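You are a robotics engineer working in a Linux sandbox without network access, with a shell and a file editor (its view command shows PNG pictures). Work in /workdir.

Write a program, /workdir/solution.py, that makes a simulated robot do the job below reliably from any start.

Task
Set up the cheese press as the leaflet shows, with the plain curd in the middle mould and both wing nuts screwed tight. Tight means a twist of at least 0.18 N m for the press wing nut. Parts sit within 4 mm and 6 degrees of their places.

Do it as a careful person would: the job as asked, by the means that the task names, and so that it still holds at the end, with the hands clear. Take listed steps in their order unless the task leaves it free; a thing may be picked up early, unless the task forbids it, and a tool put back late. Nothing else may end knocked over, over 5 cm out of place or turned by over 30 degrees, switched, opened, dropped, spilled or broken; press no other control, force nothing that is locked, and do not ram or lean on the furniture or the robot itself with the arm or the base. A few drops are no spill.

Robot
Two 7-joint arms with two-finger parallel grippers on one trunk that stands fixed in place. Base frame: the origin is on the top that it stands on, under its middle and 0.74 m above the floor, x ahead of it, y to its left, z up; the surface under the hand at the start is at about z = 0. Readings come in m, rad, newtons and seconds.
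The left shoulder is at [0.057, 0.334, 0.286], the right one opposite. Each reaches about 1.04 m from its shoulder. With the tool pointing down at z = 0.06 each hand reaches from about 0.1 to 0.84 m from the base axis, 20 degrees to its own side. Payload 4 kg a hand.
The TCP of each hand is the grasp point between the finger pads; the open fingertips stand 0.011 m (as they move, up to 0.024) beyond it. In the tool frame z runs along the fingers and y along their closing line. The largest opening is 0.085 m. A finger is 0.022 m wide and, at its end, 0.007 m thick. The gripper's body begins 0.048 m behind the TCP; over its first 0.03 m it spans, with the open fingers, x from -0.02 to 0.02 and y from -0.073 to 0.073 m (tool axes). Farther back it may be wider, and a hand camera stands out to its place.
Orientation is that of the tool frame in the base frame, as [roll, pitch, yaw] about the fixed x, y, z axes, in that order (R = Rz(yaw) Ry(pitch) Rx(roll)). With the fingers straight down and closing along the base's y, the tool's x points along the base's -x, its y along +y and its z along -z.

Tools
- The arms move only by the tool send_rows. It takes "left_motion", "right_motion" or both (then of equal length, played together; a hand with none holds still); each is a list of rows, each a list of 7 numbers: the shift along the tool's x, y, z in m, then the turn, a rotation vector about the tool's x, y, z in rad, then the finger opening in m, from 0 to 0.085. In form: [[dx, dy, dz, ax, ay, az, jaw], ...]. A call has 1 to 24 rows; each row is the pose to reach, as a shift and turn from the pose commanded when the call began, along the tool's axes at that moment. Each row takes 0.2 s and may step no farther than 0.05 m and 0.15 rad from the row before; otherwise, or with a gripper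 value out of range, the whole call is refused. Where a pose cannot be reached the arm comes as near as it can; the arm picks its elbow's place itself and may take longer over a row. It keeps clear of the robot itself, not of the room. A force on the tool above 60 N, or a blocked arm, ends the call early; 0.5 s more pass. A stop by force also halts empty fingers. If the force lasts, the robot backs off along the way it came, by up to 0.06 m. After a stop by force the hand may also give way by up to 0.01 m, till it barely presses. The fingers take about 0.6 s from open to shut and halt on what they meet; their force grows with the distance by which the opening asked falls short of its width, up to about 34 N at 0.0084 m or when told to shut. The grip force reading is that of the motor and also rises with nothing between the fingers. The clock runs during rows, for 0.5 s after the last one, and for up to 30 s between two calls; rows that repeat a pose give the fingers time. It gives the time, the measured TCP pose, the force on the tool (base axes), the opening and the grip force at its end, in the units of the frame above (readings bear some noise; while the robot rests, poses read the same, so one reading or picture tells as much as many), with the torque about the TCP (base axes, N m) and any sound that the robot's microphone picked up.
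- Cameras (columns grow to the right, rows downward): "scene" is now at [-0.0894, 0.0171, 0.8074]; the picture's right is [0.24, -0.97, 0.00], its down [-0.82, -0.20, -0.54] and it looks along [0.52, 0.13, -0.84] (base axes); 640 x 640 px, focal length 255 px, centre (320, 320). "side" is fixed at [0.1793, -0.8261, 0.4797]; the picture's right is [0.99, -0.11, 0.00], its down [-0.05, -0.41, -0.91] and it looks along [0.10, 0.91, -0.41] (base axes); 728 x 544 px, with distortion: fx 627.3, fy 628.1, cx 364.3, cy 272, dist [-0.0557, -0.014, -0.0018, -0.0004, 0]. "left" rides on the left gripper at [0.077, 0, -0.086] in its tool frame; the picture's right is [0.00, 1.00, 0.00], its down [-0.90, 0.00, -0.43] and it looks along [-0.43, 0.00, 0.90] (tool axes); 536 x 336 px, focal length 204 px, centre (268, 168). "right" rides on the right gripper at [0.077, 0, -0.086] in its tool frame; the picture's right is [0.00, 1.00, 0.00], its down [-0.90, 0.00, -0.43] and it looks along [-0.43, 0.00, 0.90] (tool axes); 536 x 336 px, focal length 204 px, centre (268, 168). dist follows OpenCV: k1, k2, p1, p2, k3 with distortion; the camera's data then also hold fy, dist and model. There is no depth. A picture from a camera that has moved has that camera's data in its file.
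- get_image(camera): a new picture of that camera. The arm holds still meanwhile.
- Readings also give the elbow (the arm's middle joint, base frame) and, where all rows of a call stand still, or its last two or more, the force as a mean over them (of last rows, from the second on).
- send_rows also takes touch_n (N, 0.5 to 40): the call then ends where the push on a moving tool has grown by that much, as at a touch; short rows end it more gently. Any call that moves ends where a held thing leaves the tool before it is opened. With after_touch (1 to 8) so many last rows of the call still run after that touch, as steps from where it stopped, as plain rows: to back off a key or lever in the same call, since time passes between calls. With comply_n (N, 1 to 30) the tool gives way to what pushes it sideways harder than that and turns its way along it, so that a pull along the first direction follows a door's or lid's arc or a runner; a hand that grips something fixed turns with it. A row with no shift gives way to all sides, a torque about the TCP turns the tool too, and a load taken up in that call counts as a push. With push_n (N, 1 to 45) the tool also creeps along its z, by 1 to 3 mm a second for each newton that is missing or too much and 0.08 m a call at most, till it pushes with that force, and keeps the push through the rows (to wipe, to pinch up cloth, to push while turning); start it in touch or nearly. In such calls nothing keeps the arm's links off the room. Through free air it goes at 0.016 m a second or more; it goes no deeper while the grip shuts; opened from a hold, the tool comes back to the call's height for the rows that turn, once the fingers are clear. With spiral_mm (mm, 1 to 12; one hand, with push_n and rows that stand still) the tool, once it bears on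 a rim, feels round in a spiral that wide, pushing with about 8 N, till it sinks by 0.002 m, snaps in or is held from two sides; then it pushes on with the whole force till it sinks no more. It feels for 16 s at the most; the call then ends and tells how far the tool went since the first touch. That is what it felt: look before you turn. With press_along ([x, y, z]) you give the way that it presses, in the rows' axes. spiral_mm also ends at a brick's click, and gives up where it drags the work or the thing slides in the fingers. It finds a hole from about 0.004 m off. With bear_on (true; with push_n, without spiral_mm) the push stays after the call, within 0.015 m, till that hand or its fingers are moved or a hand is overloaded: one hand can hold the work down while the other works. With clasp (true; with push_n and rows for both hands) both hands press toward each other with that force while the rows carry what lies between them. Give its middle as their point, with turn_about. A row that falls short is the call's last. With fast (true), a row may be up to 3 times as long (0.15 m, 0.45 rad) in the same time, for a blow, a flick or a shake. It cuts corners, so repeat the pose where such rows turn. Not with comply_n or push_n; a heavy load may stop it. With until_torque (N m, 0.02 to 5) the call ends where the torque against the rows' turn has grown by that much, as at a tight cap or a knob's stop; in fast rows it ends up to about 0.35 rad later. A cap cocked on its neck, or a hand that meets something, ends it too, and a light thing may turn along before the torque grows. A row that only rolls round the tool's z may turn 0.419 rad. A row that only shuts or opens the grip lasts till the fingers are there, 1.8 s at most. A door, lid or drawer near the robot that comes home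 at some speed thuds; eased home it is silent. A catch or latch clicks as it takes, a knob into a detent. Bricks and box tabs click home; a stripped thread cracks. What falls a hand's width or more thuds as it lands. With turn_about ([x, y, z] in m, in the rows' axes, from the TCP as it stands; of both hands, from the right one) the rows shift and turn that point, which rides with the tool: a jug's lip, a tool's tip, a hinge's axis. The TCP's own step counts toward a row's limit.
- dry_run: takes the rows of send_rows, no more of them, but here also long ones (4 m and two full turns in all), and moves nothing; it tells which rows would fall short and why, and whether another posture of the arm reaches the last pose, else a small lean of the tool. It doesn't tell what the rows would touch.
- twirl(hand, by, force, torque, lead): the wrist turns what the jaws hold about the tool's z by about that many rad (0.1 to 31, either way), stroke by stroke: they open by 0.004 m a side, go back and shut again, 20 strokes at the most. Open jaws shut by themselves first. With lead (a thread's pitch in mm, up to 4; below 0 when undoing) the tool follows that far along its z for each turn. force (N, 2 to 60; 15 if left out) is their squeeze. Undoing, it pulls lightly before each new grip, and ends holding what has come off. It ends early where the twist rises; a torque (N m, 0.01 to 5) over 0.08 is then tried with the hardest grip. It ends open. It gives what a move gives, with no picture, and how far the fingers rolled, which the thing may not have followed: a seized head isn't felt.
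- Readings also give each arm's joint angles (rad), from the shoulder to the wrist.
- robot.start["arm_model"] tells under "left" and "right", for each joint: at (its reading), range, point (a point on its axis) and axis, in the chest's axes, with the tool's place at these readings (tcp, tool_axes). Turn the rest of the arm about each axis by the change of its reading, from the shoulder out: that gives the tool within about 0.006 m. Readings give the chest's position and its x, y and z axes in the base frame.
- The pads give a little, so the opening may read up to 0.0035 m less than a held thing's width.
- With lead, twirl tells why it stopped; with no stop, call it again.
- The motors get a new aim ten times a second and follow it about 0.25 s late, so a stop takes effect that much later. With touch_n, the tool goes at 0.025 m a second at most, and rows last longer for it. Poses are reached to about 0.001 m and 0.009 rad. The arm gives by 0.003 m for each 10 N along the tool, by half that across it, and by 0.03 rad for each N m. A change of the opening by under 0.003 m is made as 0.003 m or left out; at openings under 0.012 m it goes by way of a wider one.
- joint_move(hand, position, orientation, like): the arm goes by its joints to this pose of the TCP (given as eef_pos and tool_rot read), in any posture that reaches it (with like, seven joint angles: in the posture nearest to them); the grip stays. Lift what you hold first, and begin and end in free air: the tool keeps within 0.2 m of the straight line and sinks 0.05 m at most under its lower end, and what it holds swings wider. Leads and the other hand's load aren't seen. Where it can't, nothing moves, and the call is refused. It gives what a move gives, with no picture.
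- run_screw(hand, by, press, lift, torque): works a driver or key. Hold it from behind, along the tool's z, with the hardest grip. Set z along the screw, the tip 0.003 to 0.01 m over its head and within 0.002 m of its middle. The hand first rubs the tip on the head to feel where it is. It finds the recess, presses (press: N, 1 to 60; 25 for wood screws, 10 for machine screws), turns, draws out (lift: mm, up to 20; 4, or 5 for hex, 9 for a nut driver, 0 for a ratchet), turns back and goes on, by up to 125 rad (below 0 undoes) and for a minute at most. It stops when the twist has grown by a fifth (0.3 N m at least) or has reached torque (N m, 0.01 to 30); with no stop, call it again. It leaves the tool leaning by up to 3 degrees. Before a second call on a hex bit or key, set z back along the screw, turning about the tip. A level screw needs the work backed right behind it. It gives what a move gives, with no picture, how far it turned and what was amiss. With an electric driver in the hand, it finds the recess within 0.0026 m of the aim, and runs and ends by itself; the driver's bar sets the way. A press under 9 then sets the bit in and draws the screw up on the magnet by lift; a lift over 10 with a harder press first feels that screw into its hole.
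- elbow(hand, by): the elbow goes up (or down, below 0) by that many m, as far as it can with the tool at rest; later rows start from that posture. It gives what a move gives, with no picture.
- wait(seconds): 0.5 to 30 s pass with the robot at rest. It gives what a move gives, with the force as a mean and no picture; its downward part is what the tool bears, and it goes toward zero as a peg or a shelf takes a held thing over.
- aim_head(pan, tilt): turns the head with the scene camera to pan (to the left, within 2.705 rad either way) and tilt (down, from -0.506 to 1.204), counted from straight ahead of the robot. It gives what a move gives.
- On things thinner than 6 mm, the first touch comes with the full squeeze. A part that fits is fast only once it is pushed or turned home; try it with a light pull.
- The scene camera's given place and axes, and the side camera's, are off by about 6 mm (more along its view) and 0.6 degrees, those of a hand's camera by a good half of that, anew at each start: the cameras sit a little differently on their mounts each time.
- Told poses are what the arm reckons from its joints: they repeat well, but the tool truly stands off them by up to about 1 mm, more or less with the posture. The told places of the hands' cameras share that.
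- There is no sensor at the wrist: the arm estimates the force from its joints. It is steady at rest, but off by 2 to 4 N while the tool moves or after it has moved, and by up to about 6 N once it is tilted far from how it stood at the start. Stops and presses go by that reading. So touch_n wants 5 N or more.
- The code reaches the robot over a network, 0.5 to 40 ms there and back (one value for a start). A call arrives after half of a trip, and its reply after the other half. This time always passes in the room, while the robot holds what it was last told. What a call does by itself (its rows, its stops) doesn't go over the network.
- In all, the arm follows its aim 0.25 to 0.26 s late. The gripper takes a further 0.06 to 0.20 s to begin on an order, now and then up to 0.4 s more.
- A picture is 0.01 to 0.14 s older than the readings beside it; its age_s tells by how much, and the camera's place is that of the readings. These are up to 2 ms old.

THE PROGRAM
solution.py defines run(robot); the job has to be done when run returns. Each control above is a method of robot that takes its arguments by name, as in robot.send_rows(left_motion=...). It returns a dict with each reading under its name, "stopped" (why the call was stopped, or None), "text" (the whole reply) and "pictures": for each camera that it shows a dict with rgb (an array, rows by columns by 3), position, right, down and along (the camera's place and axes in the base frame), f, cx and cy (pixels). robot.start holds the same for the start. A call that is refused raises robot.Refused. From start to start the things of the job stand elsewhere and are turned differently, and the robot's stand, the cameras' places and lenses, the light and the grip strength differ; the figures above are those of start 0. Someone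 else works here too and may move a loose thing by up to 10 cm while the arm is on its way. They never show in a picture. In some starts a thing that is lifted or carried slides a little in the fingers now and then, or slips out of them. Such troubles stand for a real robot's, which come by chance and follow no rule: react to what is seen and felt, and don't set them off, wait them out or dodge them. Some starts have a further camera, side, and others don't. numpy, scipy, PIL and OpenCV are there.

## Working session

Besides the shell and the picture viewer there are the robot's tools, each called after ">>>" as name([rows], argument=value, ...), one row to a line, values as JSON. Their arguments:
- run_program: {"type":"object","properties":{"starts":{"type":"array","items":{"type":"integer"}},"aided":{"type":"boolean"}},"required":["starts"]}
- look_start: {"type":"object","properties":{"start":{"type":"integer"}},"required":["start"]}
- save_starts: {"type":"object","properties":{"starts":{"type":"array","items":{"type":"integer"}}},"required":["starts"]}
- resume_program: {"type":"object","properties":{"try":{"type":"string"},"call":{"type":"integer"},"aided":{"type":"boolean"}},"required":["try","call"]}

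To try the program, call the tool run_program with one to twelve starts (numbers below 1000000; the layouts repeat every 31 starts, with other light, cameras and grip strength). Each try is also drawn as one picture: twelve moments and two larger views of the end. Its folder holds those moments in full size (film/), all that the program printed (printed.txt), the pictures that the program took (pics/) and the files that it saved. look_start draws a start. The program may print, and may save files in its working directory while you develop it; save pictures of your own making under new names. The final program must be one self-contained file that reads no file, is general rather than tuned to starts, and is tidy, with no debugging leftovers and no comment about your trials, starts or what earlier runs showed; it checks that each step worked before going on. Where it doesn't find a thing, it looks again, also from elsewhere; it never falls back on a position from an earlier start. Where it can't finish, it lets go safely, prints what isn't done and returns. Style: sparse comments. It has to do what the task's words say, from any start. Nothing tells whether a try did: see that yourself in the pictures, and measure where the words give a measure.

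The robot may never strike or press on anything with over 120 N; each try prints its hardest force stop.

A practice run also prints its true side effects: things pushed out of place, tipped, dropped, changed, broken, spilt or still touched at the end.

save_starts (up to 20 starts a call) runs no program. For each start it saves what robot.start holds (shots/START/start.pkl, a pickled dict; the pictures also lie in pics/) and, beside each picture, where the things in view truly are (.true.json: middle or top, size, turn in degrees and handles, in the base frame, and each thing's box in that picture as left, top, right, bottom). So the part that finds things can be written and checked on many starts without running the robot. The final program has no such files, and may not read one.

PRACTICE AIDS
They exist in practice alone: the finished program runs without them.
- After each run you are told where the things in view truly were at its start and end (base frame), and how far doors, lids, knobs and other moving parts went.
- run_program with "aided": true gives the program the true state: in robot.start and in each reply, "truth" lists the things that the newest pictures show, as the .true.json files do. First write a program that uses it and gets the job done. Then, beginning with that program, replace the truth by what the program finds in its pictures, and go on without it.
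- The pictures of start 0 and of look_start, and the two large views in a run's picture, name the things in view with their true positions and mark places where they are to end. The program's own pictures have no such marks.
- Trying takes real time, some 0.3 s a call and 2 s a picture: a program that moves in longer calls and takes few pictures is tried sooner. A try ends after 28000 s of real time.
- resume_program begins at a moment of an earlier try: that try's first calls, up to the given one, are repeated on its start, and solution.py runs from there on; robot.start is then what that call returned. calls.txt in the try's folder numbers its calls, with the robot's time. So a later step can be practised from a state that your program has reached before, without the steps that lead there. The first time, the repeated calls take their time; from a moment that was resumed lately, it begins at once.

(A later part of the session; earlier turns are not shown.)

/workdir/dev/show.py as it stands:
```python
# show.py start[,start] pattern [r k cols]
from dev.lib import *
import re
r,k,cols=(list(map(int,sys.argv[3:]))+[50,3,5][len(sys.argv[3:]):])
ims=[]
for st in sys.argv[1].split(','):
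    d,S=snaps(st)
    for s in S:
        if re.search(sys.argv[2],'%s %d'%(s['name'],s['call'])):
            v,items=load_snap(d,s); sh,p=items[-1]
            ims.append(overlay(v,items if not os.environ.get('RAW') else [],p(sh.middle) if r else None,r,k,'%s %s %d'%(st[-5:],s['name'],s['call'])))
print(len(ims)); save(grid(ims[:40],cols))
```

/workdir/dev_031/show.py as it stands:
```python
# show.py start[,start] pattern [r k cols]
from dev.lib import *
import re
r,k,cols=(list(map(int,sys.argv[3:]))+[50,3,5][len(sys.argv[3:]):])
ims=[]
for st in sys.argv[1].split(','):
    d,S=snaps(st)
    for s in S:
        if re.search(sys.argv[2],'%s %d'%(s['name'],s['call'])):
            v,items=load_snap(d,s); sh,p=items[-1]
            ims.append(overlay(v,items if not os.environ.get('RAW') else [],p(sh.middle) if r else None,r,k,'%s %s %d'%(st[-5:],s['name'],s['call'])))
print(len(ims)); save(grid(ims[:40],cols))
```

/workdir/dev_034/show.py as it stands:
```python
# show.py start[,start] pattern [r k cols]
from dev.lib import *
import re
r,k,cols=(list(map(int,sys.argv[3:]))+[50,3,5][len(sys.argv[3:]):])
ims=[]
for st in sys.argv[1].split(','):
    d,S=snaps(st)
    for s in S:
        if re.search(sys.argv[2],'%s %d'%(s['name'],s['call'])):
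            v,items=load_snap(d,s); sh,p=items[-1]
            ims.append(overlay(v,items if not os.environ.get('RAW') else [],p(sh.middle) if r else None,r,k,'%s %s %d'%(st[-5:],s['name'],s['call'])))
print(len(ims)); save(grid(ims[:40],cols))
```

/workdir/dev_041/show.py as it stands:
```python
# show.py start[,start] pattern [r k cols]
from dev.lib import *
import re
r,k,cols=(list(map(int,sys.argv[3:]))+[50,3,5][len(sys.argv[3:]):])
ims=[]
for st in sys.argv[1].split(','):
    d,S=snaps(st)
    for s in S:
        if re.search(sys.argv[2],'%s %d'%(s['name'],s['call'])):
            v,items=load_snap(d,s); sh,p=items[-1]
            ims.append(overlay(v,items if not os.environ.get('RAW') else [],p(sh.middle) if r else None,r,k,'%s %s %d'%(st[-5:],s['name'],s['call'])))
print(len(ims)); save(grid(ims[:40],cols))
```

```bash
cd /workdir; cat dev/p3_parts.py; cat dev/x_dev.py; ./lg 3038 | head -80 | cut -c1-230
```

```text
# ---------------------------------------------------------------- the parts

ROD_X, ROD_TOP, THREAD_END, FOOT_TOP, BOSS_X = 128, 160.5, 134.5, 24, 66
BOARD_TOP, FALLEN = 0.008, 40 * DEG


def rod_holes(r, height):
    return [Cylinder(r, -1, height, s * ROD_X, weights=(0, 0, 2)) for s in (1, -1)]


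def rod_end(side):
    return [Cylinder(4, ROD_TOP - 22, ROD_TOP - 0.7, side * ROD_X, weights=(0, 1, 1)),
            Cylinder(3.4, ROD_TOP - 0.7, ROD_TOP, side * ROD_X, weights=(0, 0, 2))]


def bar(width, height):
    return Shape([slab(290, width, 0, height, (0.3, 0.3, 1))], rod_holes(5.15, height))


def ring(outer, inner, height, weights, gap):
    return Shape([Cylinder(outer, 0, height, weights=weights)], [Cylinder(inner, -1, height, weights=(0, 0, 1))], gap)


def wing(side):
    outline = (6.5, 1), (17.2, 6.2), (18.6, 14.6), (16.1, 17.7), (11.6, 16.7), (6.5, 9.7)
    return Prism([(side * x, -1.75, z) for x, z in outline], (0, 3.5, 0), (1, 0.5, 1))


class Kind:
    """A sort of part; falls are the tilts and spins (degrees) in which it can lie when it doesn't stand."""

    def __init__(self, name, count, shape, tint, falls=()):
        self.name, self.count, self.shape, self.tint, self.falls = name, count, shape, np.array(tint), falls
        self.height, self.long = shape.size[2], shape.size[0] > 0.1
        self.round = abs(shape.size[0] - shape.size[1]) < MM
        self.two_way = falls == ON_SIDE or name.endswith('bar')

    def looks(self, pose):
        """The shape to match with pictures: a spring that lies shows its coils rather than its outline."""
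        return COILS if self is SPRING and pose.tilt > FALLEN else self.shape


STEEL = (0.18, 0.16, 0.3)
ON_SIDE = [(90, 0)]
CURD = Shape([Cylinder(21, 2.5, 24.4, weights=(0.5, 1, 1)), Cylinder(2, 0, 26, weights=(0, 0, 0))])
FOOT = Kind('foot', 1, Shape([slab(298.6, 98.6, 0, FOOT_TOP - 0.7, (0.3, 0.3, 1))]
                             + [Cylinder(4, FOOT_TOP, ROD_TOP, s * ROD_X, weights=(0.5, 0.3, 1)) for s in (1, -1)]),
            (0.21, 0.10, 0.1))
PAN = Kind('whey pan', 1, Shape([slab(210, 62, 0, 11, (0.3, 0.3, 1))]
                                + [box(s * 105, s * 143, -15, 15, 0, 8, (0.3, 0.3, 1)) for s in (1, -1)],
                                [slab(205, 57, 4, 11, (0.2, 0, 0.3))] + rod_holes(5, 8)), STEEL)
PLATE = Kind('draining plate', 1, Shape([slab(200, 52.5, 0, 12, (0.3, 0.3, 1))]
                                        + [Cylinder(21.5, 12, 16, s * BOSS_X, weights=(0.5, 0, 0.5)) for s in (1, 0, -1)]),
             (-0.24, 0.52, 0.06))
MOULD = Kind('mould', 3, ring(26, 22.75, 43.1, (0.5, 1, 1), 2), (0.18, 0.09, 0.54), ON_SIDE)
CHILLI = Kind('chilli curd', 1, CURD, (0.51, -0.29, 0.28), ON_SIDE)
PLAIN = Kind('plain curd', 1, CURD, (0.26, -0.06, 0.4), ON_SIDE)
HERB = Kind('herb curd', 1, CURD, (0.12, -0.20, 0.38), ON_SIDE)
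FOLLOWER = Kind('follower', 3, Shape([Cylinder(21.85, 0, 11.2, weights=(0.5, 1, 1)), Cylinder(9.75, 11.2, 31.3, weights=(0.3, 1, 1))]),
                (0.46, -0.31, 0.19), [(120, 0), (180, 0)])
WOOD_BAR = Kind('wooden bar', 1, bar(30, 14), (0.44, -0.26, 0.31))
RED_BAR = Kind('red bar', 1, bar(24, 8), (1.0, 0.14, 0.0))
SPRING = Kind('spring', 2, ring(8.05, 5.2, 24, (0.5, 1, 1), 1), STEEL, ON_SIDE)
COILS = Shape(SPRING.shape.solids + [Cylinder(8.05, z, z + 4, weights=(0.8, 0, 0.8)) for z in (2, 10, 18)], SPRING.shape.hollows, 1)
WASHER = Kind('washer', 2, ring(12, 4.45, 2.6, (0.3, 0.3, 1), 1), (0.45, -0.69, -0.09), ON_SIDE)
NUT = Kind('wing nut', 2, Shape([Cylinder(7.2, 0, 10.7, weights=(0.5, 0.5, 1)), wing(1), wing(-1)],
                                [Cylinder(4.1, -1, 10.7, weights=(0, 0, 1))], 1), STEEL, [(90, 17), (90, -17), (132, 0)])
KINDS = [FOOT, PAN, PLATE, WOOD_BAR, RED_BAR, MOULD, CHILLI, PLAIN, HERB, FOLLOWER, WASHER, SPRING, NUT]

CURDS, SMALL_STEEL = (CHILLI, PLAIN, HERB), (SPRING, NUT)

# The width between the pads, then the ways to hold it, best first: the lean of the tool (degrees), the height of the
# fingertips over the part's underside and their distance from its middle toward the camera (mm).
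HOLDS = {PAN: (62, [(25, 1.2, 15), (15, 1.2, 24)]),
         PLATE: (52.5, [(0, 6, 0), (15, 4.5, 0), (-15, 4.5, 0)]),
         MOULD: (52, [(15, 20, 0), (0, 22, 0), (-20, 20, 0), (30, 20, 0)]),
         FOLLOWER: (20, [(15, 15, 0), (0, 16, 0), (-20, 15, 0), (30, 15, 0)]),
         SPRING: (16.5, [(20, 7, 0), (0, 10.5, 0), (-20, 7, 0), (35, 6, 0)]),
         WASHER: (24, [(0, -1.5, 0), (15, -4, 0), (-15, -4, 0), (0, 0.6, 0)]),
         NUT: (15, [(0, 1.5, 0)])}
HOLDS.update({curd: (42, [(0, 13, 0), (15, 11, 0), (-15, 11, 0), (30, 9, 0)]) for curd in CURDS})
HOLDS.update({kind: (width, [(lean, z, aside) for z in (low, 1.2) for lean, aside in ((15, 24), (30, 8), (0, 36))])
              for kind, width, low in ((WOOD_BAR, 30, -3), (RED_BAR, 24, -5))})

# For parts that are only moved or stood up: the width between the pads, the height of the grip and its places along the part.
SHIFT_HOLDS = {kind: (HOLDS[kind][0], kind.height / 2, [0]) for kind in HOLDS}
SHIFT_HOLDS.update({PAN: (62, 5.5, [0, 40, -40]), PLATE: (52.5, 8, [0, 35, -35, 70, -70]), RED_BAR: (24, 4, [0, 40, -40]),
                    WOOD_BAR: (30, 7, [0, 45, -45, 90, -90]), FOLLOWER: (44, 6, [0]), SPRING: (16.5, 16, [0]),
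                    NUT: (3.5, 14.5, [18.5, -18.5])})
WING_TIPS = (39, 14, [0])


import pickle, time, traceback, gzip
RESUME = None
np.set_printoptions(precision=2, suppress=True, linewidth=250)
_D = dict(n=0, snaps=[], log=None, calls=0, t=0)
def note(*a):
    if _D['log'] is None: _D['log'] = open('log.txt', 'w')
    print('%4d' % _D['calls'], *a, file=_D['log'], flush=True)
def count_picture():
    _D['n'] += 1
    return _D['n'] - 1
def _shape(s):
    for k in KINDS:
        if k.shape is s: return k.name
    return [(type(b).__name__, b.__dict__) for b in s.solids]
def snap(name, views, items):
    for v in views:
        _D['snaps'].append(dict(name=name, call=_D['calls'], n=v.picture['n'], tool=(v.tool.p, v.tool.R), cam=(v.pose.p, v.pose.R), jaw=v.jaw, white=v.white,
                                items=[(_shape(s), p.p, p.R) for s, p in items]))
def checkpoint(job, goal=None):
    th = lambda t: (t.kind.name, t.pose.p, t.pose.R, t.score)
    pp = lambda p: None if p is None else (p.p, p.R)
    room = {k: v for k, v in job.room.__dict__.items() if k in ('back', 'off_cloth', 'open', 'spots')}
    room['off_cloth'] = room['off_cloth'].astype(np.float16)
    bodies = dict(board=job.room.board.__dict__, leaflet=job.room.leaflet.__dict__, stands=[b.__dict__ for b in job.room.stands])
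    d = dict(loose=[th(t) for t in job.loose], fitted=[th(t) for t in job.fitted], room=room, bodies=bodies, goal=pp(goal), turners=[a.name for a in job.turners],
             arms=[(pp(a.mount), a.white, a.jaw, job.loose.index(a.held) if a.held else None, pp(a.grip)) for a in job.arms])
    gzip.open('state%d.pkl' % _D['calls'], 'wb').write(pickle.dumps(d))
def _mk(cls, dd):
    b = object.__new__(cls); b.__dict__.update(dd); return b
def restore(job, path=None):
    path = path or RESUME
    if not path: return False
    d = pickle.loads(gzip.open('/workdir/runs/' + path).read()); by = {k.name: k for k in KINDS}
    th = lambda t: Thing(by[t[0]], Pose(t[1], t[2]), t[3])
    job.loose, job.fitted = [th(t) for t in d['loose']], [th(t) for t in d['fitted']]
    job.foot = job.fitted[0]; job.room = _mk(Room, d['room']); job.room.off_cloth = job.room.off_cloth.astype(np.float32)
    job.room.foot = job.foot
    for t, (kind, base, *place) in zip(job.fitted[1:], STEPS): t.seat = Seat(kind, job.fitted[base], *place)
    job.room.board, job.room.leaflet = _mk(Prism, d['bodies']['board']), _mk(Prism, d['bodies']['leaflet'])
    job.room.stands = [_mk(Cylinder, b) for b in d['bodies']['stands']]
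    for a, (m, w, jaw, held, grip) in zip(job.arms, d['arms']):
        a.mount, a.white, a.jaw, a.held, a.grip = Pose(*m), w, jaw, None if held is None else job.loose[held], grip and Pose(*grip)
    job.room.__dict__.setdefault('spots', [np.array([job.room.back - x, job.foot.pose.p[1] + y, BOARD_TOP]) for x in (0.065, 0.11, 0.155) for y in np.arange(-7, 8) * 0.05]); job.turners = [job.arms[n == 'right'] for n in d.get('turners', [])]
    job.goal = d['goal'] and Pose(*d['goal'])
    _D['calls'] = int(path.split('state')[1].split('.')[0])
    return True
class _Spy:
    def __init__(s, r): s.r = r; s.start = r.start; s.Refused = r.Refused
    def __getattr__(s, k):
        def f(**kw):
            r = getattr(s.r, k)(**kw); _D['calls'] += 1
            _D['t'] = r.get('time_s', _D['t'])
            if r.get('sound') or r.get('sounds') or ' heard' in r.get('text', ''): note('   SOUND', r.get('sound') or r.get('sounds') or r['text'][r['text'].find('heard') - 30:][:140])
            return r
        return f
_begin = Job.begin
Job.begin = lambda job: restore(job) or _begin(job)
_run = run
def run(robot):
    try:
        _run(_Spy(robot))
    except SystemExit: pass
    except Exception:
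        note(traceback.format_exc()); print(traceback.format_exc()[-300:])
    finally:
        note('end t', _D['t']); pickle.dump(_D['snaps'], open('snaps.pkl', 'wb'))
  41 == whey pan [ 0.  0. 24.]
  44   plan left cost 8.8 lean 15 [0.49 0.36 0.03] [0.78 1.85 0.61 1.7 ]
  50   seen whey pan 0.86 moved [ 0.27 -0.1  -1.47] z 6.4 tilt 0.8
  50   there 0.82 support 0.90
  55   there 0.77 support 0.87
  57   grip 61.9 [0.25 0.48 0.38] F 30.8 jaw 53.0
  62   in hand 0.80 0.80 [-0.08  0.34  2.79 -0.25] [-1.61  0.38  5.56  2.58] w 61.9
  65   in hand 0.80 0.83 [-0.07  0.44  3.2  -0.21] [-1.02  0.22  5.01  2.56] w 61.9
  68   in hand 0.82 0.80 [-0.06  0.5   3.42 -0.19] [ 0.41  0.09  2.18 -1.42] w 61.9
  68   seat [-0.11 -0.01 -0.68] -0.01 support [0.72 0.69 0.  ]
  73    settle 4 [ 0.07 -0.11 -0.23 -0.02 -0.11 -0.01]
  74   enter False [ -0.05  -0.19 128.7 ] depth 136.5 release 0.0 [-2.8  0.6 -0.6]
  78   down [-0.55  0.11 -2.6 ] [-1.9  0.8 -1.1]
  86   placed [ 0.3   0.9  -0.25] yaw 0.01 tilt 1.9 judge 0.71
  86 == draining plate [0. 0. 4.]
  87   plan left cost 1.9 lean 1 [0.36 0.47 0.03] [0.63 2.22 0.45 1.02]
  94   seen draining plate 0.76 moved [ 0.14 -0.05  0.45] z 7.0 tilt 0.3
  94   there 0.69 support 0.77
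  99   there 0.58 support 0.73
 101   grip 48.6 [2.2  0.43 6.69] F 18.0 jaw 43.5
 102   TROUBLE the fingers missed the draining plate [(0.0673, 0.1), (0.0851, 0.1)]
 106      steady [0.1 0.  0.1 0. ]
 108   plan left cost 2.3 lean 0 [0.36 0.47 0.03] [ 0.63  2.22  0.46 -2.15]
 119   seen draining plate 0.78 moved [-0.24  0.27 -0.26] z 7.2 tilt 0.5
 119   there 0.64 support 0.74
 124   there 0.63 support 0.72
 126   grip 48.6 [2.1  0.58 6.57] F 21.0 jaw 43.5
 127   TROUBLE the fingers missed the draining plate [(0.0673, 0.0), (0.0851, 0.1)]
 131      steady [0.1 0.1 0.1 0. ]
 133   dry left hand would fall short: row 8, 9, 10 (row 8: joint 6, 7 at its end (1 is at the shoulder); short by 0.011 m and 0.332 rad; another posture of the arm reach
 134   dry left hand would fall short: row 8, 9, 10 (row 8: joint 6, 7 at its end (1 is at the shoulder); short by 0.013 m and 0.384 rad; another posture of the arm reach
 135   dry left hand would fall short: row 8, 9, 10 (row 8: joint 6, 7 at its end (1 is at the shoulder); short by 0.014 m and 0.436 rad; another posture of the arm reach
 136   dry left hand would fall short: row 8, 9 (row 8: joint 6, 7 at its end (1 is at the shoulder); short by 0.017 m and 0.942 rad; another posture of the arm reaches t
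 137   dry left hand would fall short: row 8, 9 (row 8: joint 6, 7 at its end (1 is at the shoulder); short by 0.019 m and 0.977 rad; another posture of the arm reaches t
 137   plan left cost 41.1 lean 15 [0.36 0.47 0.04] [0.68 2.16 0.46 1.8 ]
 138   dry left hand would fall short: row 5, 6, 7, 9, 10, 11, 12, 13 (row 5: joint 6, 7 at its end (1 is at the shoulder); short by 0.001 m and 0.157 rad; another postur
 139   shift cost 3.1 ('left', array([-6.,  0.,  7.]), '35', array([0.38, 0.41, 0.03]), '35')
 145   seen draining plate 0.72 moved [-0.13 -0.94 -0.57] z 7.1 tilt 0.5
 145   there 0.62 support 0.70
 146   dry left hand would fall short: row 12, 13, 14, 15 (row 12: joint 6, 7 at its end (1 is at the shoulder); short by 0.001 m and 0.14 rad; another posture of the arm
 147   dry left hand would fall short: row 4, 5, 6 (row 4: joint 4 at its end (1 is at the shoulder); short by 0.012 m and 0.384 rad; another posture of the arm reaches t
 148   dry left hand would fall short: row 12, 13, 14, 15, 16 (row 12: joint 6, 7 at its end (1 is at the shoulder); short by 0.002 m and 0.244 rad; another posture of th
 149   dry left hand would fall short: row 5, 6, 7 (row 5: joint 4 at its end (1 is at the shoulder); short by 0.029 m and 0.89 rad; another posture of the arm reaches th
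 150   dry left hand would fall short: row 4, 5, 6, 13, 14, 15 (row 4: joint 4 at its end (1 is at the shoulder); short by 0.008 m and 0.244 rad; another posture of the a
 151   dry left hand would fall short: row 12, 13, 14, 15, 16, 17 (row 12: joint 6, 7 at its end (1 is at the shoulder); short by 0.002 m and 0.052 rad; another posture o
 152   dry left hand would fall short: row 5, 7, 8, 9 (row 5: joint 6, 7 at its end (1 is at the shoulder); short by 0.001 m and 0.07 rad; another posture of the arm reac
 153   dry left hand would fall short: row 4, 5, 6, 9, 10 (row 4: joint 4 at its end (1 is at the shoulder); short by 0.019 m and 0.576 rad; another posture of the arm re
 154   dry left hand would fall short: row 5, 6, 7, 8, 9 (row 5: joint 6, 7 at its end (1 is at the shoulder); short by 0.002 m and 0.297 rad; another posture of the arm 
 155   dry left hand would fall short: row 6, 7, 8 (row 6: joint 4 at its end (1 is at the shoulder); short by 0.007 m and 1.257 rad; another posture of the arm reaches t
 156   dry left hand would fall short: row 7, 8, 9, 10, 11, 12 (row 7: joint 1 at its end (1 is at the shoulder); short by 0.003 m and 0.052 rad; another posture of the a
 157   dry left hand would fall short: row 7, 8, 9 (row 7: joint 6, 7 at its end (1 is at the shoulder); short by 0.017 m and 0.0 rad; another posture of the arm reaches 
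 157   shift cost 33.0 ('left', array([6., 0., 7.]), '35', array([0.38, 0.4 , 0.03]), '35')
 164   seen draining plate 0.79 moved [-0.13  0.67 -0.44] z 7.0 tilt 0.9
 164   there 0.67 support 0.79
 168   dragged [25.  0.  0.] [24.8 -0.4 -0.1] [-2.4  1.8  8.9] from z 23.7
 170   plan left cost 9.4 lean 15 [0.39 0.47 0.04] [0.69 2.09 0.49 1.77]
 171   dry left hand would fall short: row 8, 9 (row 8: joint 4 at its end (1 is at the shoulder); short by 0.008 m and 0.244 rad; another posture of the arm reaches the 
 172   shift cost 3.0 ('left', array([-6.,  0.,  7.]), '35', array([0.38, 0.41, 0.03]), '35')
 183   seen draining plate 0.73 moved [-0.47 -1.21 -0.68] z 7.3 tilt 0.4
 183   there 0.64 support 0.71
 184   dry left hand would fall short: row 12, 13, 14, 15 (row 12: joint 6, 7 at its end (1 is at the shoulder); short by 0.002 m and 0.192 rad; another posture of the ar
 185   dry left hand would fall short: row 6 (row 6: joint 4 at its end (1 is at the shoulder); short by 0.027 m and 4.8 rad; another posture of the arm reaches the last 
 186   dry left hand would fall short: row 5, 6, 10, 11, 12 (row 5: joint 6, 7 at its end (1 is at the shoulder); short by 0.001 m and 0.14 rad; another posture of the ar
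 187   dry left hand would fall short: row 12, 13, 14, 15, 16, 21, 22 (row 12: joint 6, 7 at its end (1 is at the shoulder); short by 0.003 m and 0.279 rad; another postu
 188   dry left hand would fall short: row 4, 6 (row 4: joint 4 at its end (1 is at the shoulder); short by 0.008 m and 0.209 rad; another posture of the arm reaches the 
 189   dry left hand would fall short: row 6 (row 6: joint 4 at its end (1 is at the shoulder); short by 0.027 m and 4.835 rad; another posture of the arm reaches the las
 190   dry left hand would fall short: row 5, 6, 7, 8, 9, 10 (row 5: joint 6, 7 at its end (1 is at the shoulder); short by 0.001 m and 0.122 rad; another posture of the 
 191   dry left hand would fall short: row 5, 6, 7, 8, 9 (row 5: joint 6, 7 at its end (1 is at the shoulder); short by 0.001 m and 0.244 rad; another posture of the arm 
 192   dry left hand would fall short: row 5, 7, 8, 9, 10 (row 5: joint 6, 7 at its end (1 is at the shoulder); short by 0.002 m and 0.175 rad; another posture of the arm
 193   dry left hand would fall short: row 5, 6, 7, 8, 9 (row 5: joint 6, 7 at its end (1 is at the shoulder); short by 0.004 m and 0.332 rad; another posture of the arm 
 194   dry left hand would fall short: row 5, 6, 7, 8, 9 (row 5: joint 6, 7 at its end (1 is at the shoulder); short by 0.002 m and 0.297 rad; another posture of the arm 
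 195   dry left hand would fall short: row 5, 6, 11, 13, 14, 15 (row 5: joint 6, 7 at its end (1 is at the shoulder); short by 0.001 m and 0.122 rad; another posture of t
 195   shift cost 32.9 ('left', array([6., 0., 7.]), '35', array([0.38, 0.4 , 0.03]), '35')
 196   dry left hand would fall short: row 5 (row 5: joint 6, 7 at its end (1 is at the shoulder); short by 0.001 m and 0.14 rad; another posture of the arm reaches the l
 199    short [-3.51 13.53 -1.82] [ -3.25   4.92 -54.85] [0.41 0.41 0.1 ] [-0.32  0.49 -0.1   2.02 -3.06 -0.74 -3.07]
 208   seen draining plate 0.78 moved [-0.46  0.18 -0.7 ] z 6.8 tilt 0.6
 208   there 0.74 support 0.79
 212   dragged [25.  0.  0.] [26.1  0.6  0. ] [-3.1  1.9 11. ] from z 23.7
 214   plan left cost 5.3 lean 0 [0.41 0.47 0.03] [0.68 2.07 0.53 1.1 ]
 215   shift cost 2.7 ('left', array([7., 0., 8.]), '35', array([0.38, 0.4 , 0.03]), '35')
```

```bash
cd /workdir; ./py dev/show.py 3038 'see draining' 0 1 3; ./lg 3038 | tail -22 | cut -c1-230; sed -n 98,103p runs/045_start3038/calls.txt | cut -c1-400
```

```text
14
 193   dry left hand would fall short: row 5, 6, 7, 8, 9 (row 5: joint 6, 7 at its end (1 is at the shoulder); short by 0.004 m and 0.332 rad; another posture of the arm 
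 194   dry left hand would fall short: row 5, 6, 7, 8, 9 (row 5: joint 6, 7 at its end (1 is at the shoulder); short by 0.002 m and 0.297 rad; another posture of the arm 
 195   dry left hand would fall short: row 5, 6, 11, 13, 14, 15 (row 5: joint 6, 7 at its end (1 is at the shoulder); short by 0.001 m and 0.122 rad; another posture of t
 195   shift cost 32.9 ('left', array([6., 0., 7.]), '35', array([0.38, 0.4 , 0.03]), '35')
 196   dry left hand would fall short: row 5 (row 5: joint 6, 7 at its end (1 is at the shoulder); short by 0.001 m and 0.14 rad; another posture of the arm reaches the l
 199    short [-3.51 13.53 -1.82] [ -3.25   4.92 -54.85] [0.41 0.41 0.1 ] [-0.32  0.49 -0.1   2.02 -3.06 -0.74 -3.07]
 208   seen draining plate 0.78 moved [-0.46  0.18 -0.7 ] z 6.8 tilt 0.6
 208   there 0.74 support 0.79
 212   dragged [25.  0.  0.] [26.1  0.6  0. ] [-3.1  1.9 11. ] from z 23.7
 214   plan left cost 5.3 lean 0 [0.41 0.47 0.03] [0.68 2.07 0.53 1.1 ]
 215   shift cost 2.7 ('left', array([7., 0., 8.]), '35', array([0.38, 0.4 , 0.03]), '35')
 221   seen draining plate 0.58 moved [ 0.86  1.46 -0.35] z 6.8 tilt 0.3
 221   there 0.47 support 0.71
 222   shift cost 2.7 ('left', array([ 6., -0.,  7.]), '35', array([0.38, 0.4 , 0.03]), '35')
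 228   there 0.41 support 0.70
 230   grip 52.8 [-0.13 -0.04 -0.08] F 32.5 jaw 43.5
 234    short [ 7.54 11.99  0.29] [   0.01   -0.16 -101.4 ] [0.4  0.43 0.09] [-1.56  1.21 -1.48  2.53 -1.18 -0.8  -0.97]
 234   TROUBLE the left hand fell short [(0.0528, 31.8), (0.0851, 0.1)]
 235    short [-11.9  -24.5    0.31] [  -0.83   -0.07 -117.09] [0.42 0.46 0.09] [-1.55  1.22 -1.49  2.53 -1.19 -0.83 -1.01]
 236    short [-3.26 -7.27  1.11] [  -0.92   -0.19 -165.35] [0.41 0.45 0.09] [-1.53  1.21 -1.5   2.53 -1.19 -0.84 -1.04]
 237    short [ -9.1  -21.3    1.61] [  -1.42    0.15 -113.2 ] [0.42 0.46 0.09] [-1.51  1.2  -1.5   2.54 -1.17 -0.88 -1.11]
 239 end t 386.7
98 177.6 s wait
99 177.6 s get_image
100 179.2 s send_rows
101 180.6 s send_rows
102 182.1 s send_rows
103 183.2 s wait
```

View /workdir/pics/a.png

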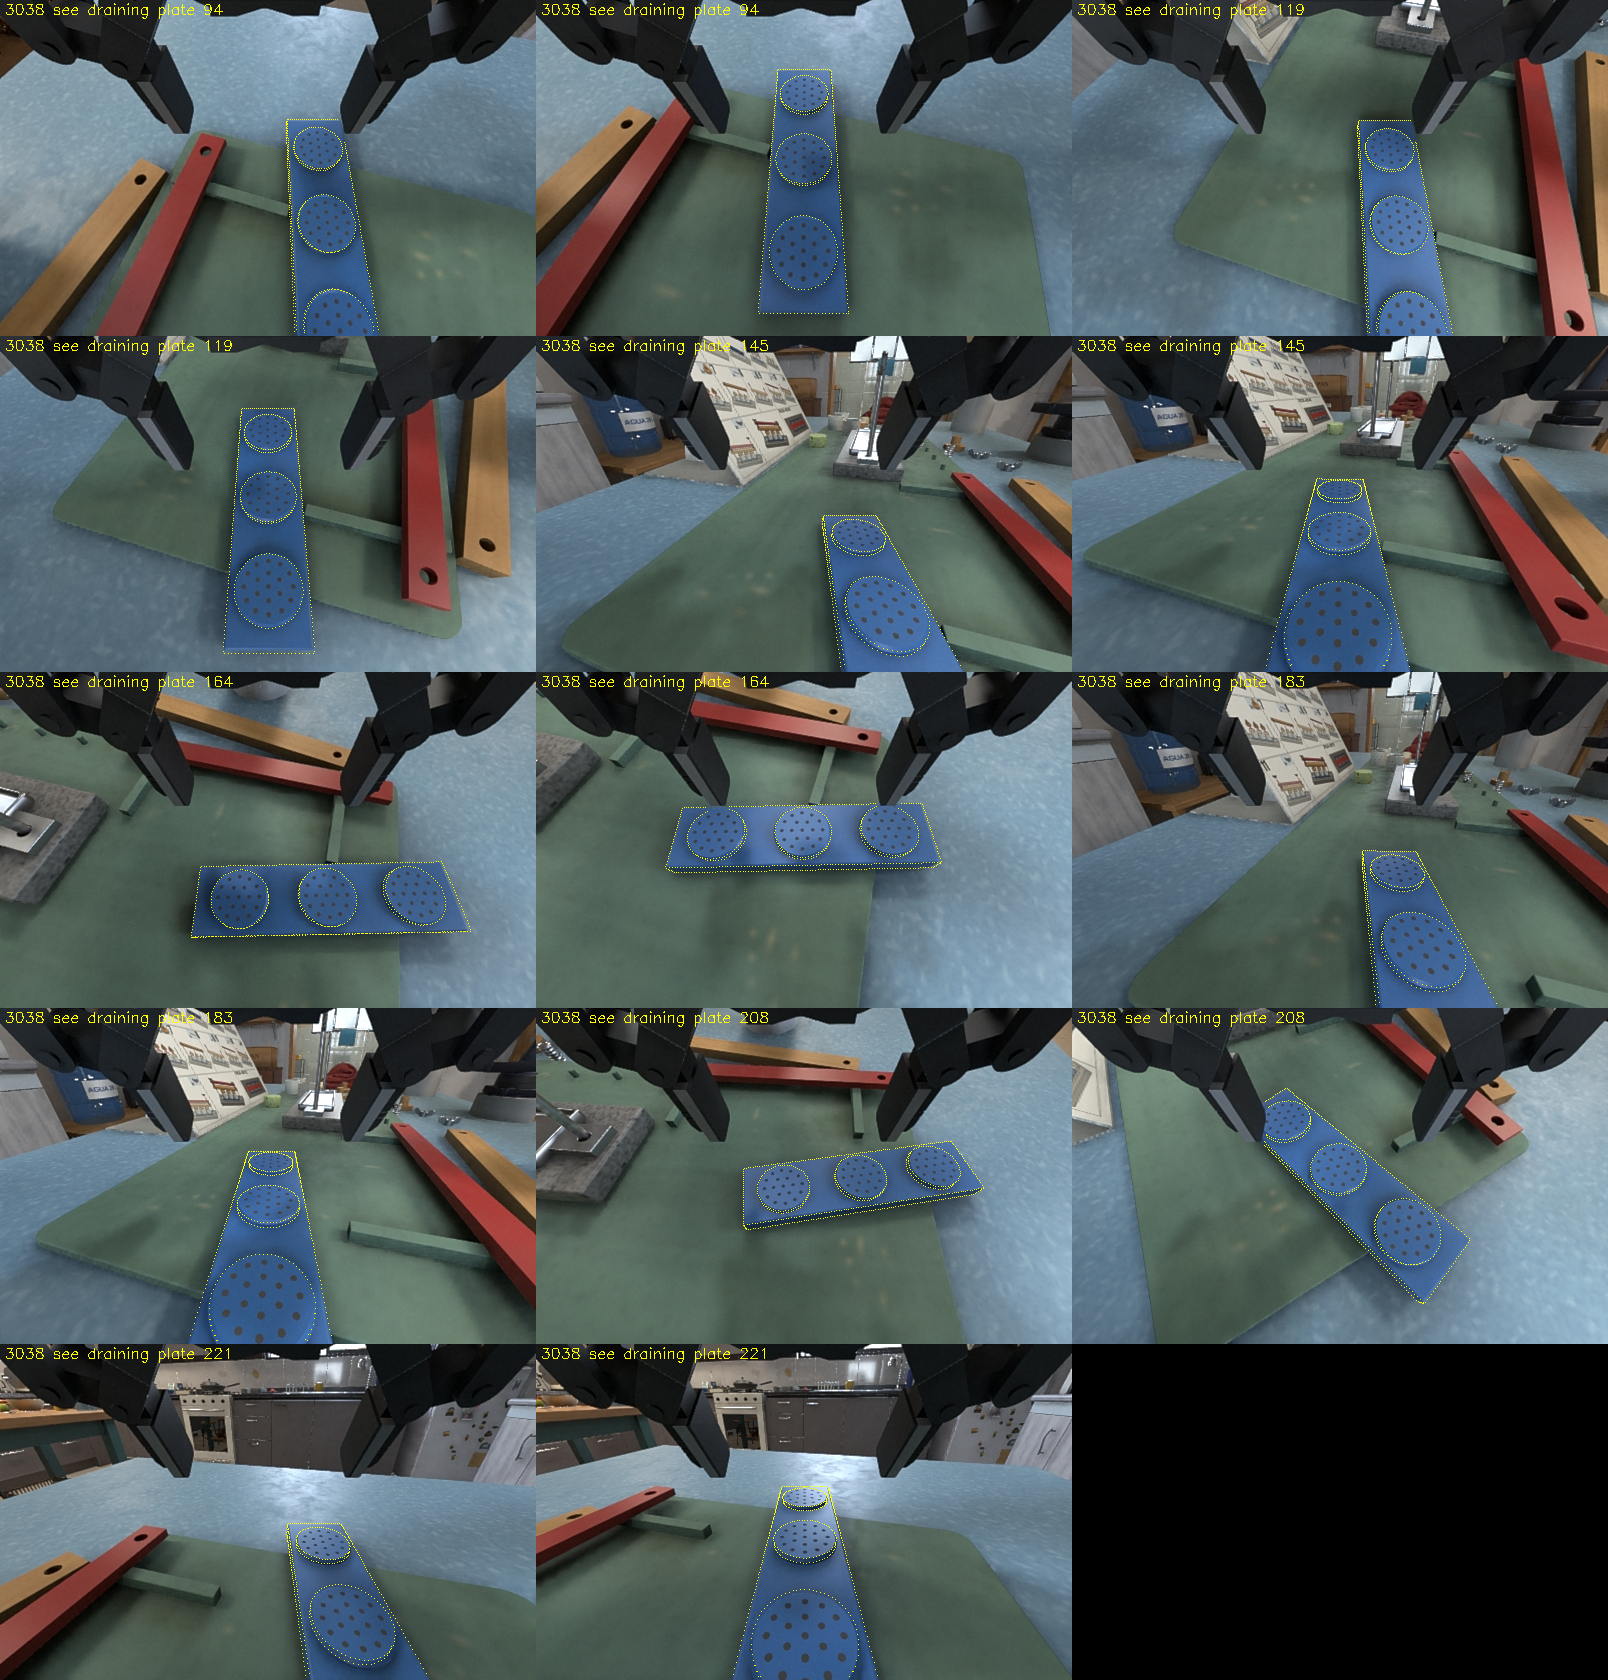

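```bash
cd /workdir; ./lg 3037 | grep -n "== wing" ; ./lg 3037 | awk '/== wing/{n++} n>=2' | grep -v "steady\|  dry" | head -70 | cut -c1-200; ls runs/045_start3037/*.pkl | tail -30 | tr '\n' ' '; cat dev/p4_find.py | sed -n 1,125p
```

```text
runs/045_start3037/snaps.pkl runs/045_start3037/state1037.pkl runs/045_start3037/state200.pkl runs/045_start3037/state242.pkl runs/045_start3037/state281.pkl runs/045_start3037/state364.pkl runs/045_start3037/state406.pkl runs/045_start3037/state42.pkl runs/045_start3037/state497.pkl runs/045_start3037/state545.pkl runs/045_start3037/state598.pkl runs/045_start3037/state651.pkl runs/045_start3037/state692.pkl runs/045_start3037/state737.pkl runs/045_start3037/state787.pkl runs/045_start3037/state836.pkl runs/045_start3037/state881.pkl runs/045_start3037/state922.pkl runs/045_start3037/state961.pkl runs/045_start3037/state997.pkl 

# ---------------------------------------------------------------- finding the parts

CELL, CORNER, CELLS = 0.002, np.array([-0.08, -0.72]), (720, 350)
HEIGHTS = np.array([0, 4, 8, 13, 18]) * MM


class Thing:
    def __init__(self, kind, pose, score=0.0):
        self.kind, self.shape, self.pose, self.score = kind, kind.shape, pose, score
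        self.inspected, self.misses, self.drags, self.seat = False, 0, 0, None

    @property
    def middle(self):
        return self.pose(self.shape.middle)

    def distance(self, points):
        local = self.pose.inv(points)
        local = local[np.all(np.abs(local - self.shape.middle) < self.shape.size / 2 + 0.03, 1)]
        return min(-depth_in(s, local).max() for s in self.shape.solids) if len(local) else 0.03

    def enters(self, other, margin):
        return any(np.mean(a.shape.holds((a.pose.inv * b.pose)(b.shape.core), margin)) > 0.25 for a, b in ((self, other), (other, self)))

    def overlaps(self, other):
        reach = max(0.016, *(0.4 * min(t.shape.size[:2]) for t in (self, other)))
        return self.enters(other, 2 * MM) or np.linalg.norm((self.middle - other.middle)[:2]) < reach


def board_white(views):
    """The commonest tint ahead of the robot is the green board's; by it a camera's colour cast is taken out."""
    spots = lattice(1000, 15) * (0.11, 0.36, 0) + (0.36, 0, BOARD_TOP)
    tints = np.vstack([(v.tint + v.white)[v.cells(v.project(spots[v.sees(spots)]))] for v in views])
    white = np.median(tints, 0)
    for reach in (0.14, 0.1, 0.07, 0.05):
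        white = np.median(tints[np.linalg.norm(tints[:, :2] - white[:2], axis=1) < reach], 0)
    return white


def likeness(tints, tint):
    spread = 0.06 + 0.13 * np.linalg.norm(tint[:2])
    return np.exp(-0.5 * np.sum(((tints - tint) / (spread, spread, 0.7)) ** 2, -1)).astype(np.float32)


def chart(views, images, z):
    """The images laid on the level z and blended, each counting most right under its camera."""
    xs, ys = (CORNER[i] + CELL * np.arange(CELLS[1 - i], dtype=np.float32) for i in (0, 1))
    total, weight = 0, 1e-7
    for view, image in zip(views, images):
        lens = np.array([[view.f, 0, view.centre[0]], [0, view.f, view.centre[1]], [0, 0, 1]])
        H = lens @ view.pose.R.T @ np.stack([CELL * Y, CELL * X, np.r_[CORNER, z] - view.pose.p], 1)
        laid, free = (cv2.warpPerspective(m.astype(np.float32), H, CELLS, flags=cv2.INTER_LINEAR | cv2.WARP_INVERSE_MAP)
                      for m in (image, view.free))
        x, y, height = view.pose.p - z * Z
        w = (free > 0.99) * (1 + ((xs[:, None] - x) ** 2 + (ys - y) ** 2) / height ** 2) ** -4 / height ** 2
        total, weight = total + w * laid, weight + w
    return (total / (weight + 0.02)).astype(np.float32)


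def footprint(shape, yaw):
    """A filter that likes the shape's colour under it and not round it."""
    half = int(np.hypot(*shape.size[:2]) / 2 / CELL) + 6
    ticks = np.arange(-half, half + 1) * CELL
    points = np.stack(np.broadcast_arrays(ticks[:, None], ticks, 0), -1) @ turn(yaw * Z)
    under = np.any([shape.holds(points + z * Z) for z in (1 * MM, 3 * MM)], 0).astype(np.uint8)
    near, far = (cv2.dilate(under, np.ones((n, n))) for n in (5, 11))
    return (under / under.sum() - 0.7 * (far - near) / (far - near).sum()).astype(np.float32)


def cells_of(points):
    return ((points[..., 1::-1] - CORNER[::-1]) / CELL).round().astype(np.int32)


def lookup(plan, points):
    j, i = cells_of(points).clip(0, np.array(CELLS) - 1).T
    return plan[i, j]


class Room:
    """What stays as it is: the table, the board, the leaflet behind it, the cloth and the robot's own stands."""

    def __init__(self, views):
        green = chart(views, [likeness(v.tint, np.zeros(3)) for v in views], BOARD_TOP) > 0.3
        green = cv2.morphologyEx(green.astype(np.uint8), cv2.MORPH_OPEN, np.ones((5, 5)))
        _, labels, stats, _ = cv2.connectedComponentsWithStats(green)
        large = np.flatnonzero(stats[1:, cv2.CC_STAT_AREA] > 1500) + 1
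        if not len(large):
            raise Trouble('the board is not in sight')
        outline = cv2.boxPoints(cv2.minAreaRect(cv2.findNonZero(np.isin(labels, large).astype(np.uint8))))
        outline = np.c_[outline[:, ::-1] * CELL + CORNER, np.zeros(4)]
        self.board, self.back = Prism(outline / MM, Z * BOARD_TOP / MM), np.sort(outline[:, 0])[2:].mean()
        middle = outline[:, 1].mean() / MM
        self.leaflet = Prism([(self.back / MM + x, middle - 230, z) for x, z in ((8, 0), (200, 0), (200, 280), (140, 280))], Y * 460)
        self.foot, self.stands = None, [Cylinder(50, 0, 300), Cylinder(48, 0, 300, 60, 330), Cylinder(48, 0, 300, 60, -330)]
        red = chart(views, [v.tint[..., 0] - v.tint[..., 2].clip(-9, 0) * 0.1 + v.tint[..., 1].clip(-9, 0) > 0.6 for v in views], 0.02) > 0.5
        cloth = cv2.morphologyEx(red.astype(np.uint8), cv2.MORPH_CLOSE, np.ones((5, 5)))
        cloth = cv2.morphologyEx(cloth, cv2.MORPH_OPEN, cv2.getStructuringElement(cv2.MORPH_ELLIPSE, (25, 25)))
        self.off_cloth = (cv2.distanceTransform(1 - cloth, cv2.DIST_L2, 3).clip(0, 99) - cv2.distanceTransform(cloth, cv2.DIST_L2, 3)) * CELL
        bare = cv2.fillConvexPoly(np.ones_like(cloth), cells_of(outline), 0)
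        self.open = ((self.off_cloth > 0.008) & (cv2.distanceTransform(bare, cv2.DIST_L2, 3) * CELL < 0.21)).astype(np.uint8)
        (j0, i0), (j1, _) = cells_of(np.array([[self.back / MM - 4, middle + y] for y in (-240, 240)]) * MM)
        self.open[i0:, j0:j1] = 0
        self.spots = [np.array([self.back - x, middle * MM + y, BOARD_TOP]) for x in (0.065, 0.11, 0.155) for y in np.arange(-7, 8) * 0.05]
        for stand in self.stands:
            cv2.circle(self.open, cells_of(stand.axis).tolist(), int((stand.r + 0.008) / CELL), 0, -1)

    def level(self, points):
        """The height of the table, the board or the foot of the press under the points."""
        flat = points * (1, 1, 0)
        on_foot = self.foot is not None and depth_in(FOOT.shape.solids[0], self.foot.pose.inv(flat + Z * 0.02)) > 0
        return BOARD_TOP * (depth_in(self.board, flat + Z * BOARD_TOP / 2) > 0) + FOOT_TOP * MM * on_foot

    def buries(self, points):
        return np.mean(self.level(points) - points[:, 2] > 4 * MM) > 0.12

    def distance(self, points):
        cloth = np.maximum(lookup(self.off_cloth, points) + 0.4 * (points[:, 2] - 0.03).clip(0), points[:, 2] - 0.11)
        low = points[points[:, 2] < BOARD_TOP - MM, :2]
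        beside = (low @ self.board.normals[:4, :2].T - self.board.offsets[:4]).max(1).min(initial=1)
        return min(cloth.min(), beside, *(-depth_in(body, points).max() for body in [self.leaflet] + self.stands))


def seeds(kind, views, others, room):
    """Places and yaws where the pictures' colours hint at a part of this kind."""
```

```bash
cd /workdir; grep -n "^ *[0-9]* ==" runs/045_start3037/log.txt | tail -4; awk '$1>=1037' runs/045_start3037/log.txt | grep -v "steady\|  dry" | head -64 | cut -c1-200; ./py dev/show.py 3037 'see wing' 0 1 3
```

```text
313: 922 == washer [128.    0.  147.5]
327: 961 == washer [-128.     0.   147.5]
341: 997 == wing nut [128.    0.  151.5]
356:1037 == wing nut [-128.     0.   151.5]
1037   nut [ 0.34 -0.    1.02] z 159.0 yaw 0 judge 0.58
1037 == wing nut [-128.     0.   151.5]
1039   plan left cost 2.3 lean 0 [ 0.26 -0.1   0.03] [ 0.79  1.75  0.71 -1.98]
1045   seen wing nut 0.60 moved [ 0.7   0.58 -0.07] z 7.9 tilt 0.1
1045   there 0.55 support 0.59
1050   there 0.52 support 0.58
1052   touched short [ 0.49 -0.6   8.12]
1052   TROUBLE the fingers met something beside the wing nut [(0.0217, 0.0), (0.0853, 0.1)]
1059   plan right cost 2.6 lean 0 [ 0.26 -0.1   0.03] [0.6  2.32 0.41 1.87]
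1060   shift cost 2.5 ('right', array([19., -0., 11.]), '0', array([ 0.41, -0.24,  0.04]), '0')
1066   seen wing nut 0.49 moved [ 1.16 -0.42 -0.73] z 7.3 tilt 0.0
1066   there 0.39 support 0.41
1069   shift cost 2.8 ('left', array([-19.,   0.,  11.]), '0', array([ 0.38, -0.22,  0.04]), '0')
1075   there 0.34 support 0.46
1077   grip 3.7 [ 0.35 -0.15 -0.3 ] F 32.0 jaw 0.0
1084   set down [ 0.38 -0.2   0.02]
1085   plan left cost 5.3 lean 0 [ 0.38 -0.2   0.03] [1.03 1.12 1.04 0.69]
1092   seen wing nut 0.47 moved [ 0.3   0.02 -0.89] z 7.0 tilt 0.0
1092   there 0.43 support 0.51
1097   there 0.44 support 0.53
1099   grip 15.5 [0.21 0.5  0.25] F 30.5 jaw 6.0
1102    stop stopped in row 14 (left hand): the held thing left the tool; the commanded pose is now the measured one [ 1.  -0.2 -1.3] [-0.14  0.14 -0.32]
1102   TROUBLE stopped in row 14 (left hand): the held thing left the tool; the commanded pose is now the measured one [(0.0059, 0.1), (0.0853, 0.1)]
1118   foot 0.80 0.80 [-0.33  0.33 -0.  ] -0.10
1127   retraced [('wing nut', array([ 382.41, -188.92,   15.54]), 0, -168, 0.45), ('wing nut', array([ 382.12, -188.92,   16.02]), 0, 13, 0.41)]
1128   plan right cost 50.8 lean 0 [ 0.38 -0.19  0.03] [ 0.65  2.17  0.48 -0.87]
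1129   shift cost 53.0 ('right', array([18.,  0., 11.]), '0', array([ 0.42, -0.22,  0.04]), '0')
1137   seen wing nut 0.60 moved [ 0.19 -0.56  1.86] z 8.6 tilt 0.0
1137   there 0.54 support 0.53
1138   shift cost 50.1 ('right', array([18.,  0., 11.]), '0', array([ 0.42, -0.22,  0.04]), '0')
1141   TROUBLE the right hand met something on its way down [(0.0853, 0.0), (0.0856, 0.7)]
1150   plan left cost 52.5 lean 0 [ 0.38 -0.19  0.03] [ 1.01  1.18  1.01 -1.45]
1151   shift cost 51.4 ('left', array([18.,  0., 11.]), '0', array([ 0.42, -0.22,  0.04]), '0')
1159   seen wing nut 0.43 moved [-0.75 -0.13  0.43] z 8.4 tilt 0.0
1159   there 0.37 support 0.42
1160   shift cost 51.4 ('left', array([18., -0., 11.]), '0', array([ 0.42, -0.22,  0.04]), '0')
1163   TROUBLE the left hand met something on its way down [(0.0853, 0.3), (0.0853, 0.0)]
1172   plan right cost 55.4 lean 0 [ 0.38 -0.19  0.03] [0.65 2.17 0.48 2.27]
1173   shift cost 51.4 ('left', array([18., -0., 11.]), '0', array([ 0.42, -0.22,  0.04]), '0')
1181   seen wing nut 0.56 moved [0.77 0.13 0.05] z 8.1 tilt 0.1
1181   there 0.52 support 0.53
1182   shift cost 51.4 ('left', array([18.,  0., 11.]), '0', array([ 0.42, -0.22,  0.04]), '0')
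1190   there 0.59 support 0.64
1190   touched short [-0.59 -2.03 30.38]
1190   TROUBLE the fingers met something beside the wing nut [(0.0084, 0.1), (0.0853, 0.0)]
1198   plan right cost 55.6 lean 0 [ 0.38 -0.19  0.03] [0.65 2.17 0.48 2.28]
1199   shift cost 53.7 ('right', array([18.,  0., 11.]), '0', array([ 0.43, -0.22,  0.04]), '0')
1206   seen wing nut 0.45 moved [ 2.64  0.35 -0.23] z 7.8 tilt 0.0
1206   there 0.39 support 0.39
1208   shift cost 57.7 ('right', array([-18.,  -0.,  11.]), '0', array([ 0.42, -0.22,  0.04]), '0')
1212   TROUBLE the right hand met something on its way down [(0.0853, 0.1), (0.0859, 0.9)]
1218   plan right cost 91.6 lean 0 [ 0.39 -0.19  0.03] [ 0.65  2.16  0.49 -0.86]
1222   shift cost 59.9 ('left', array([-18.,  -0.,  11.]), '0', array([ 0.42, -0.22,  0.04]), '0')
1231   seen wing nut 0.49 moved [-2.62 -0.27  0.52] z 8.5 tilt 0.0
1231   there 0.36 support 0.39
1234   shift cost 58.9 ('right', array([19., -0., 11.]), '0', array([ 0.43, -0.22,  0.04]), '0')
1237   TROUBLE the right hand met something on its way down [(0.0853, 0.1), (0.0859, 0.9)]
1243   plan right cost 92.2 lean 0 [ 0.38 -0.19  0.03] [ 0.65  2.17  0.48 -0.87]
1244   shift cost 89.3 ('right', array([-18.,  -0.,  11.]), '0', array([ 0.43, -0.22,  0.04]), '0')
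1244   TROUBLE the wing nut is out of reach [(0.0853, 0.1), (0.0853, 0.1)]
1275 stock [('wing nu', 382, -189, 16, 0, 0.5)]
1275   plan right cost 90.4 lean 0 [ 0.38 -0.19  0.03] [ 0.65  2.17  0.48 -0.85]
1275   shift cost inf None
1275   TROUBLE the wing nut is out of reach [(0.0853, 0.0), (0.0853, 0.2)]
18
```

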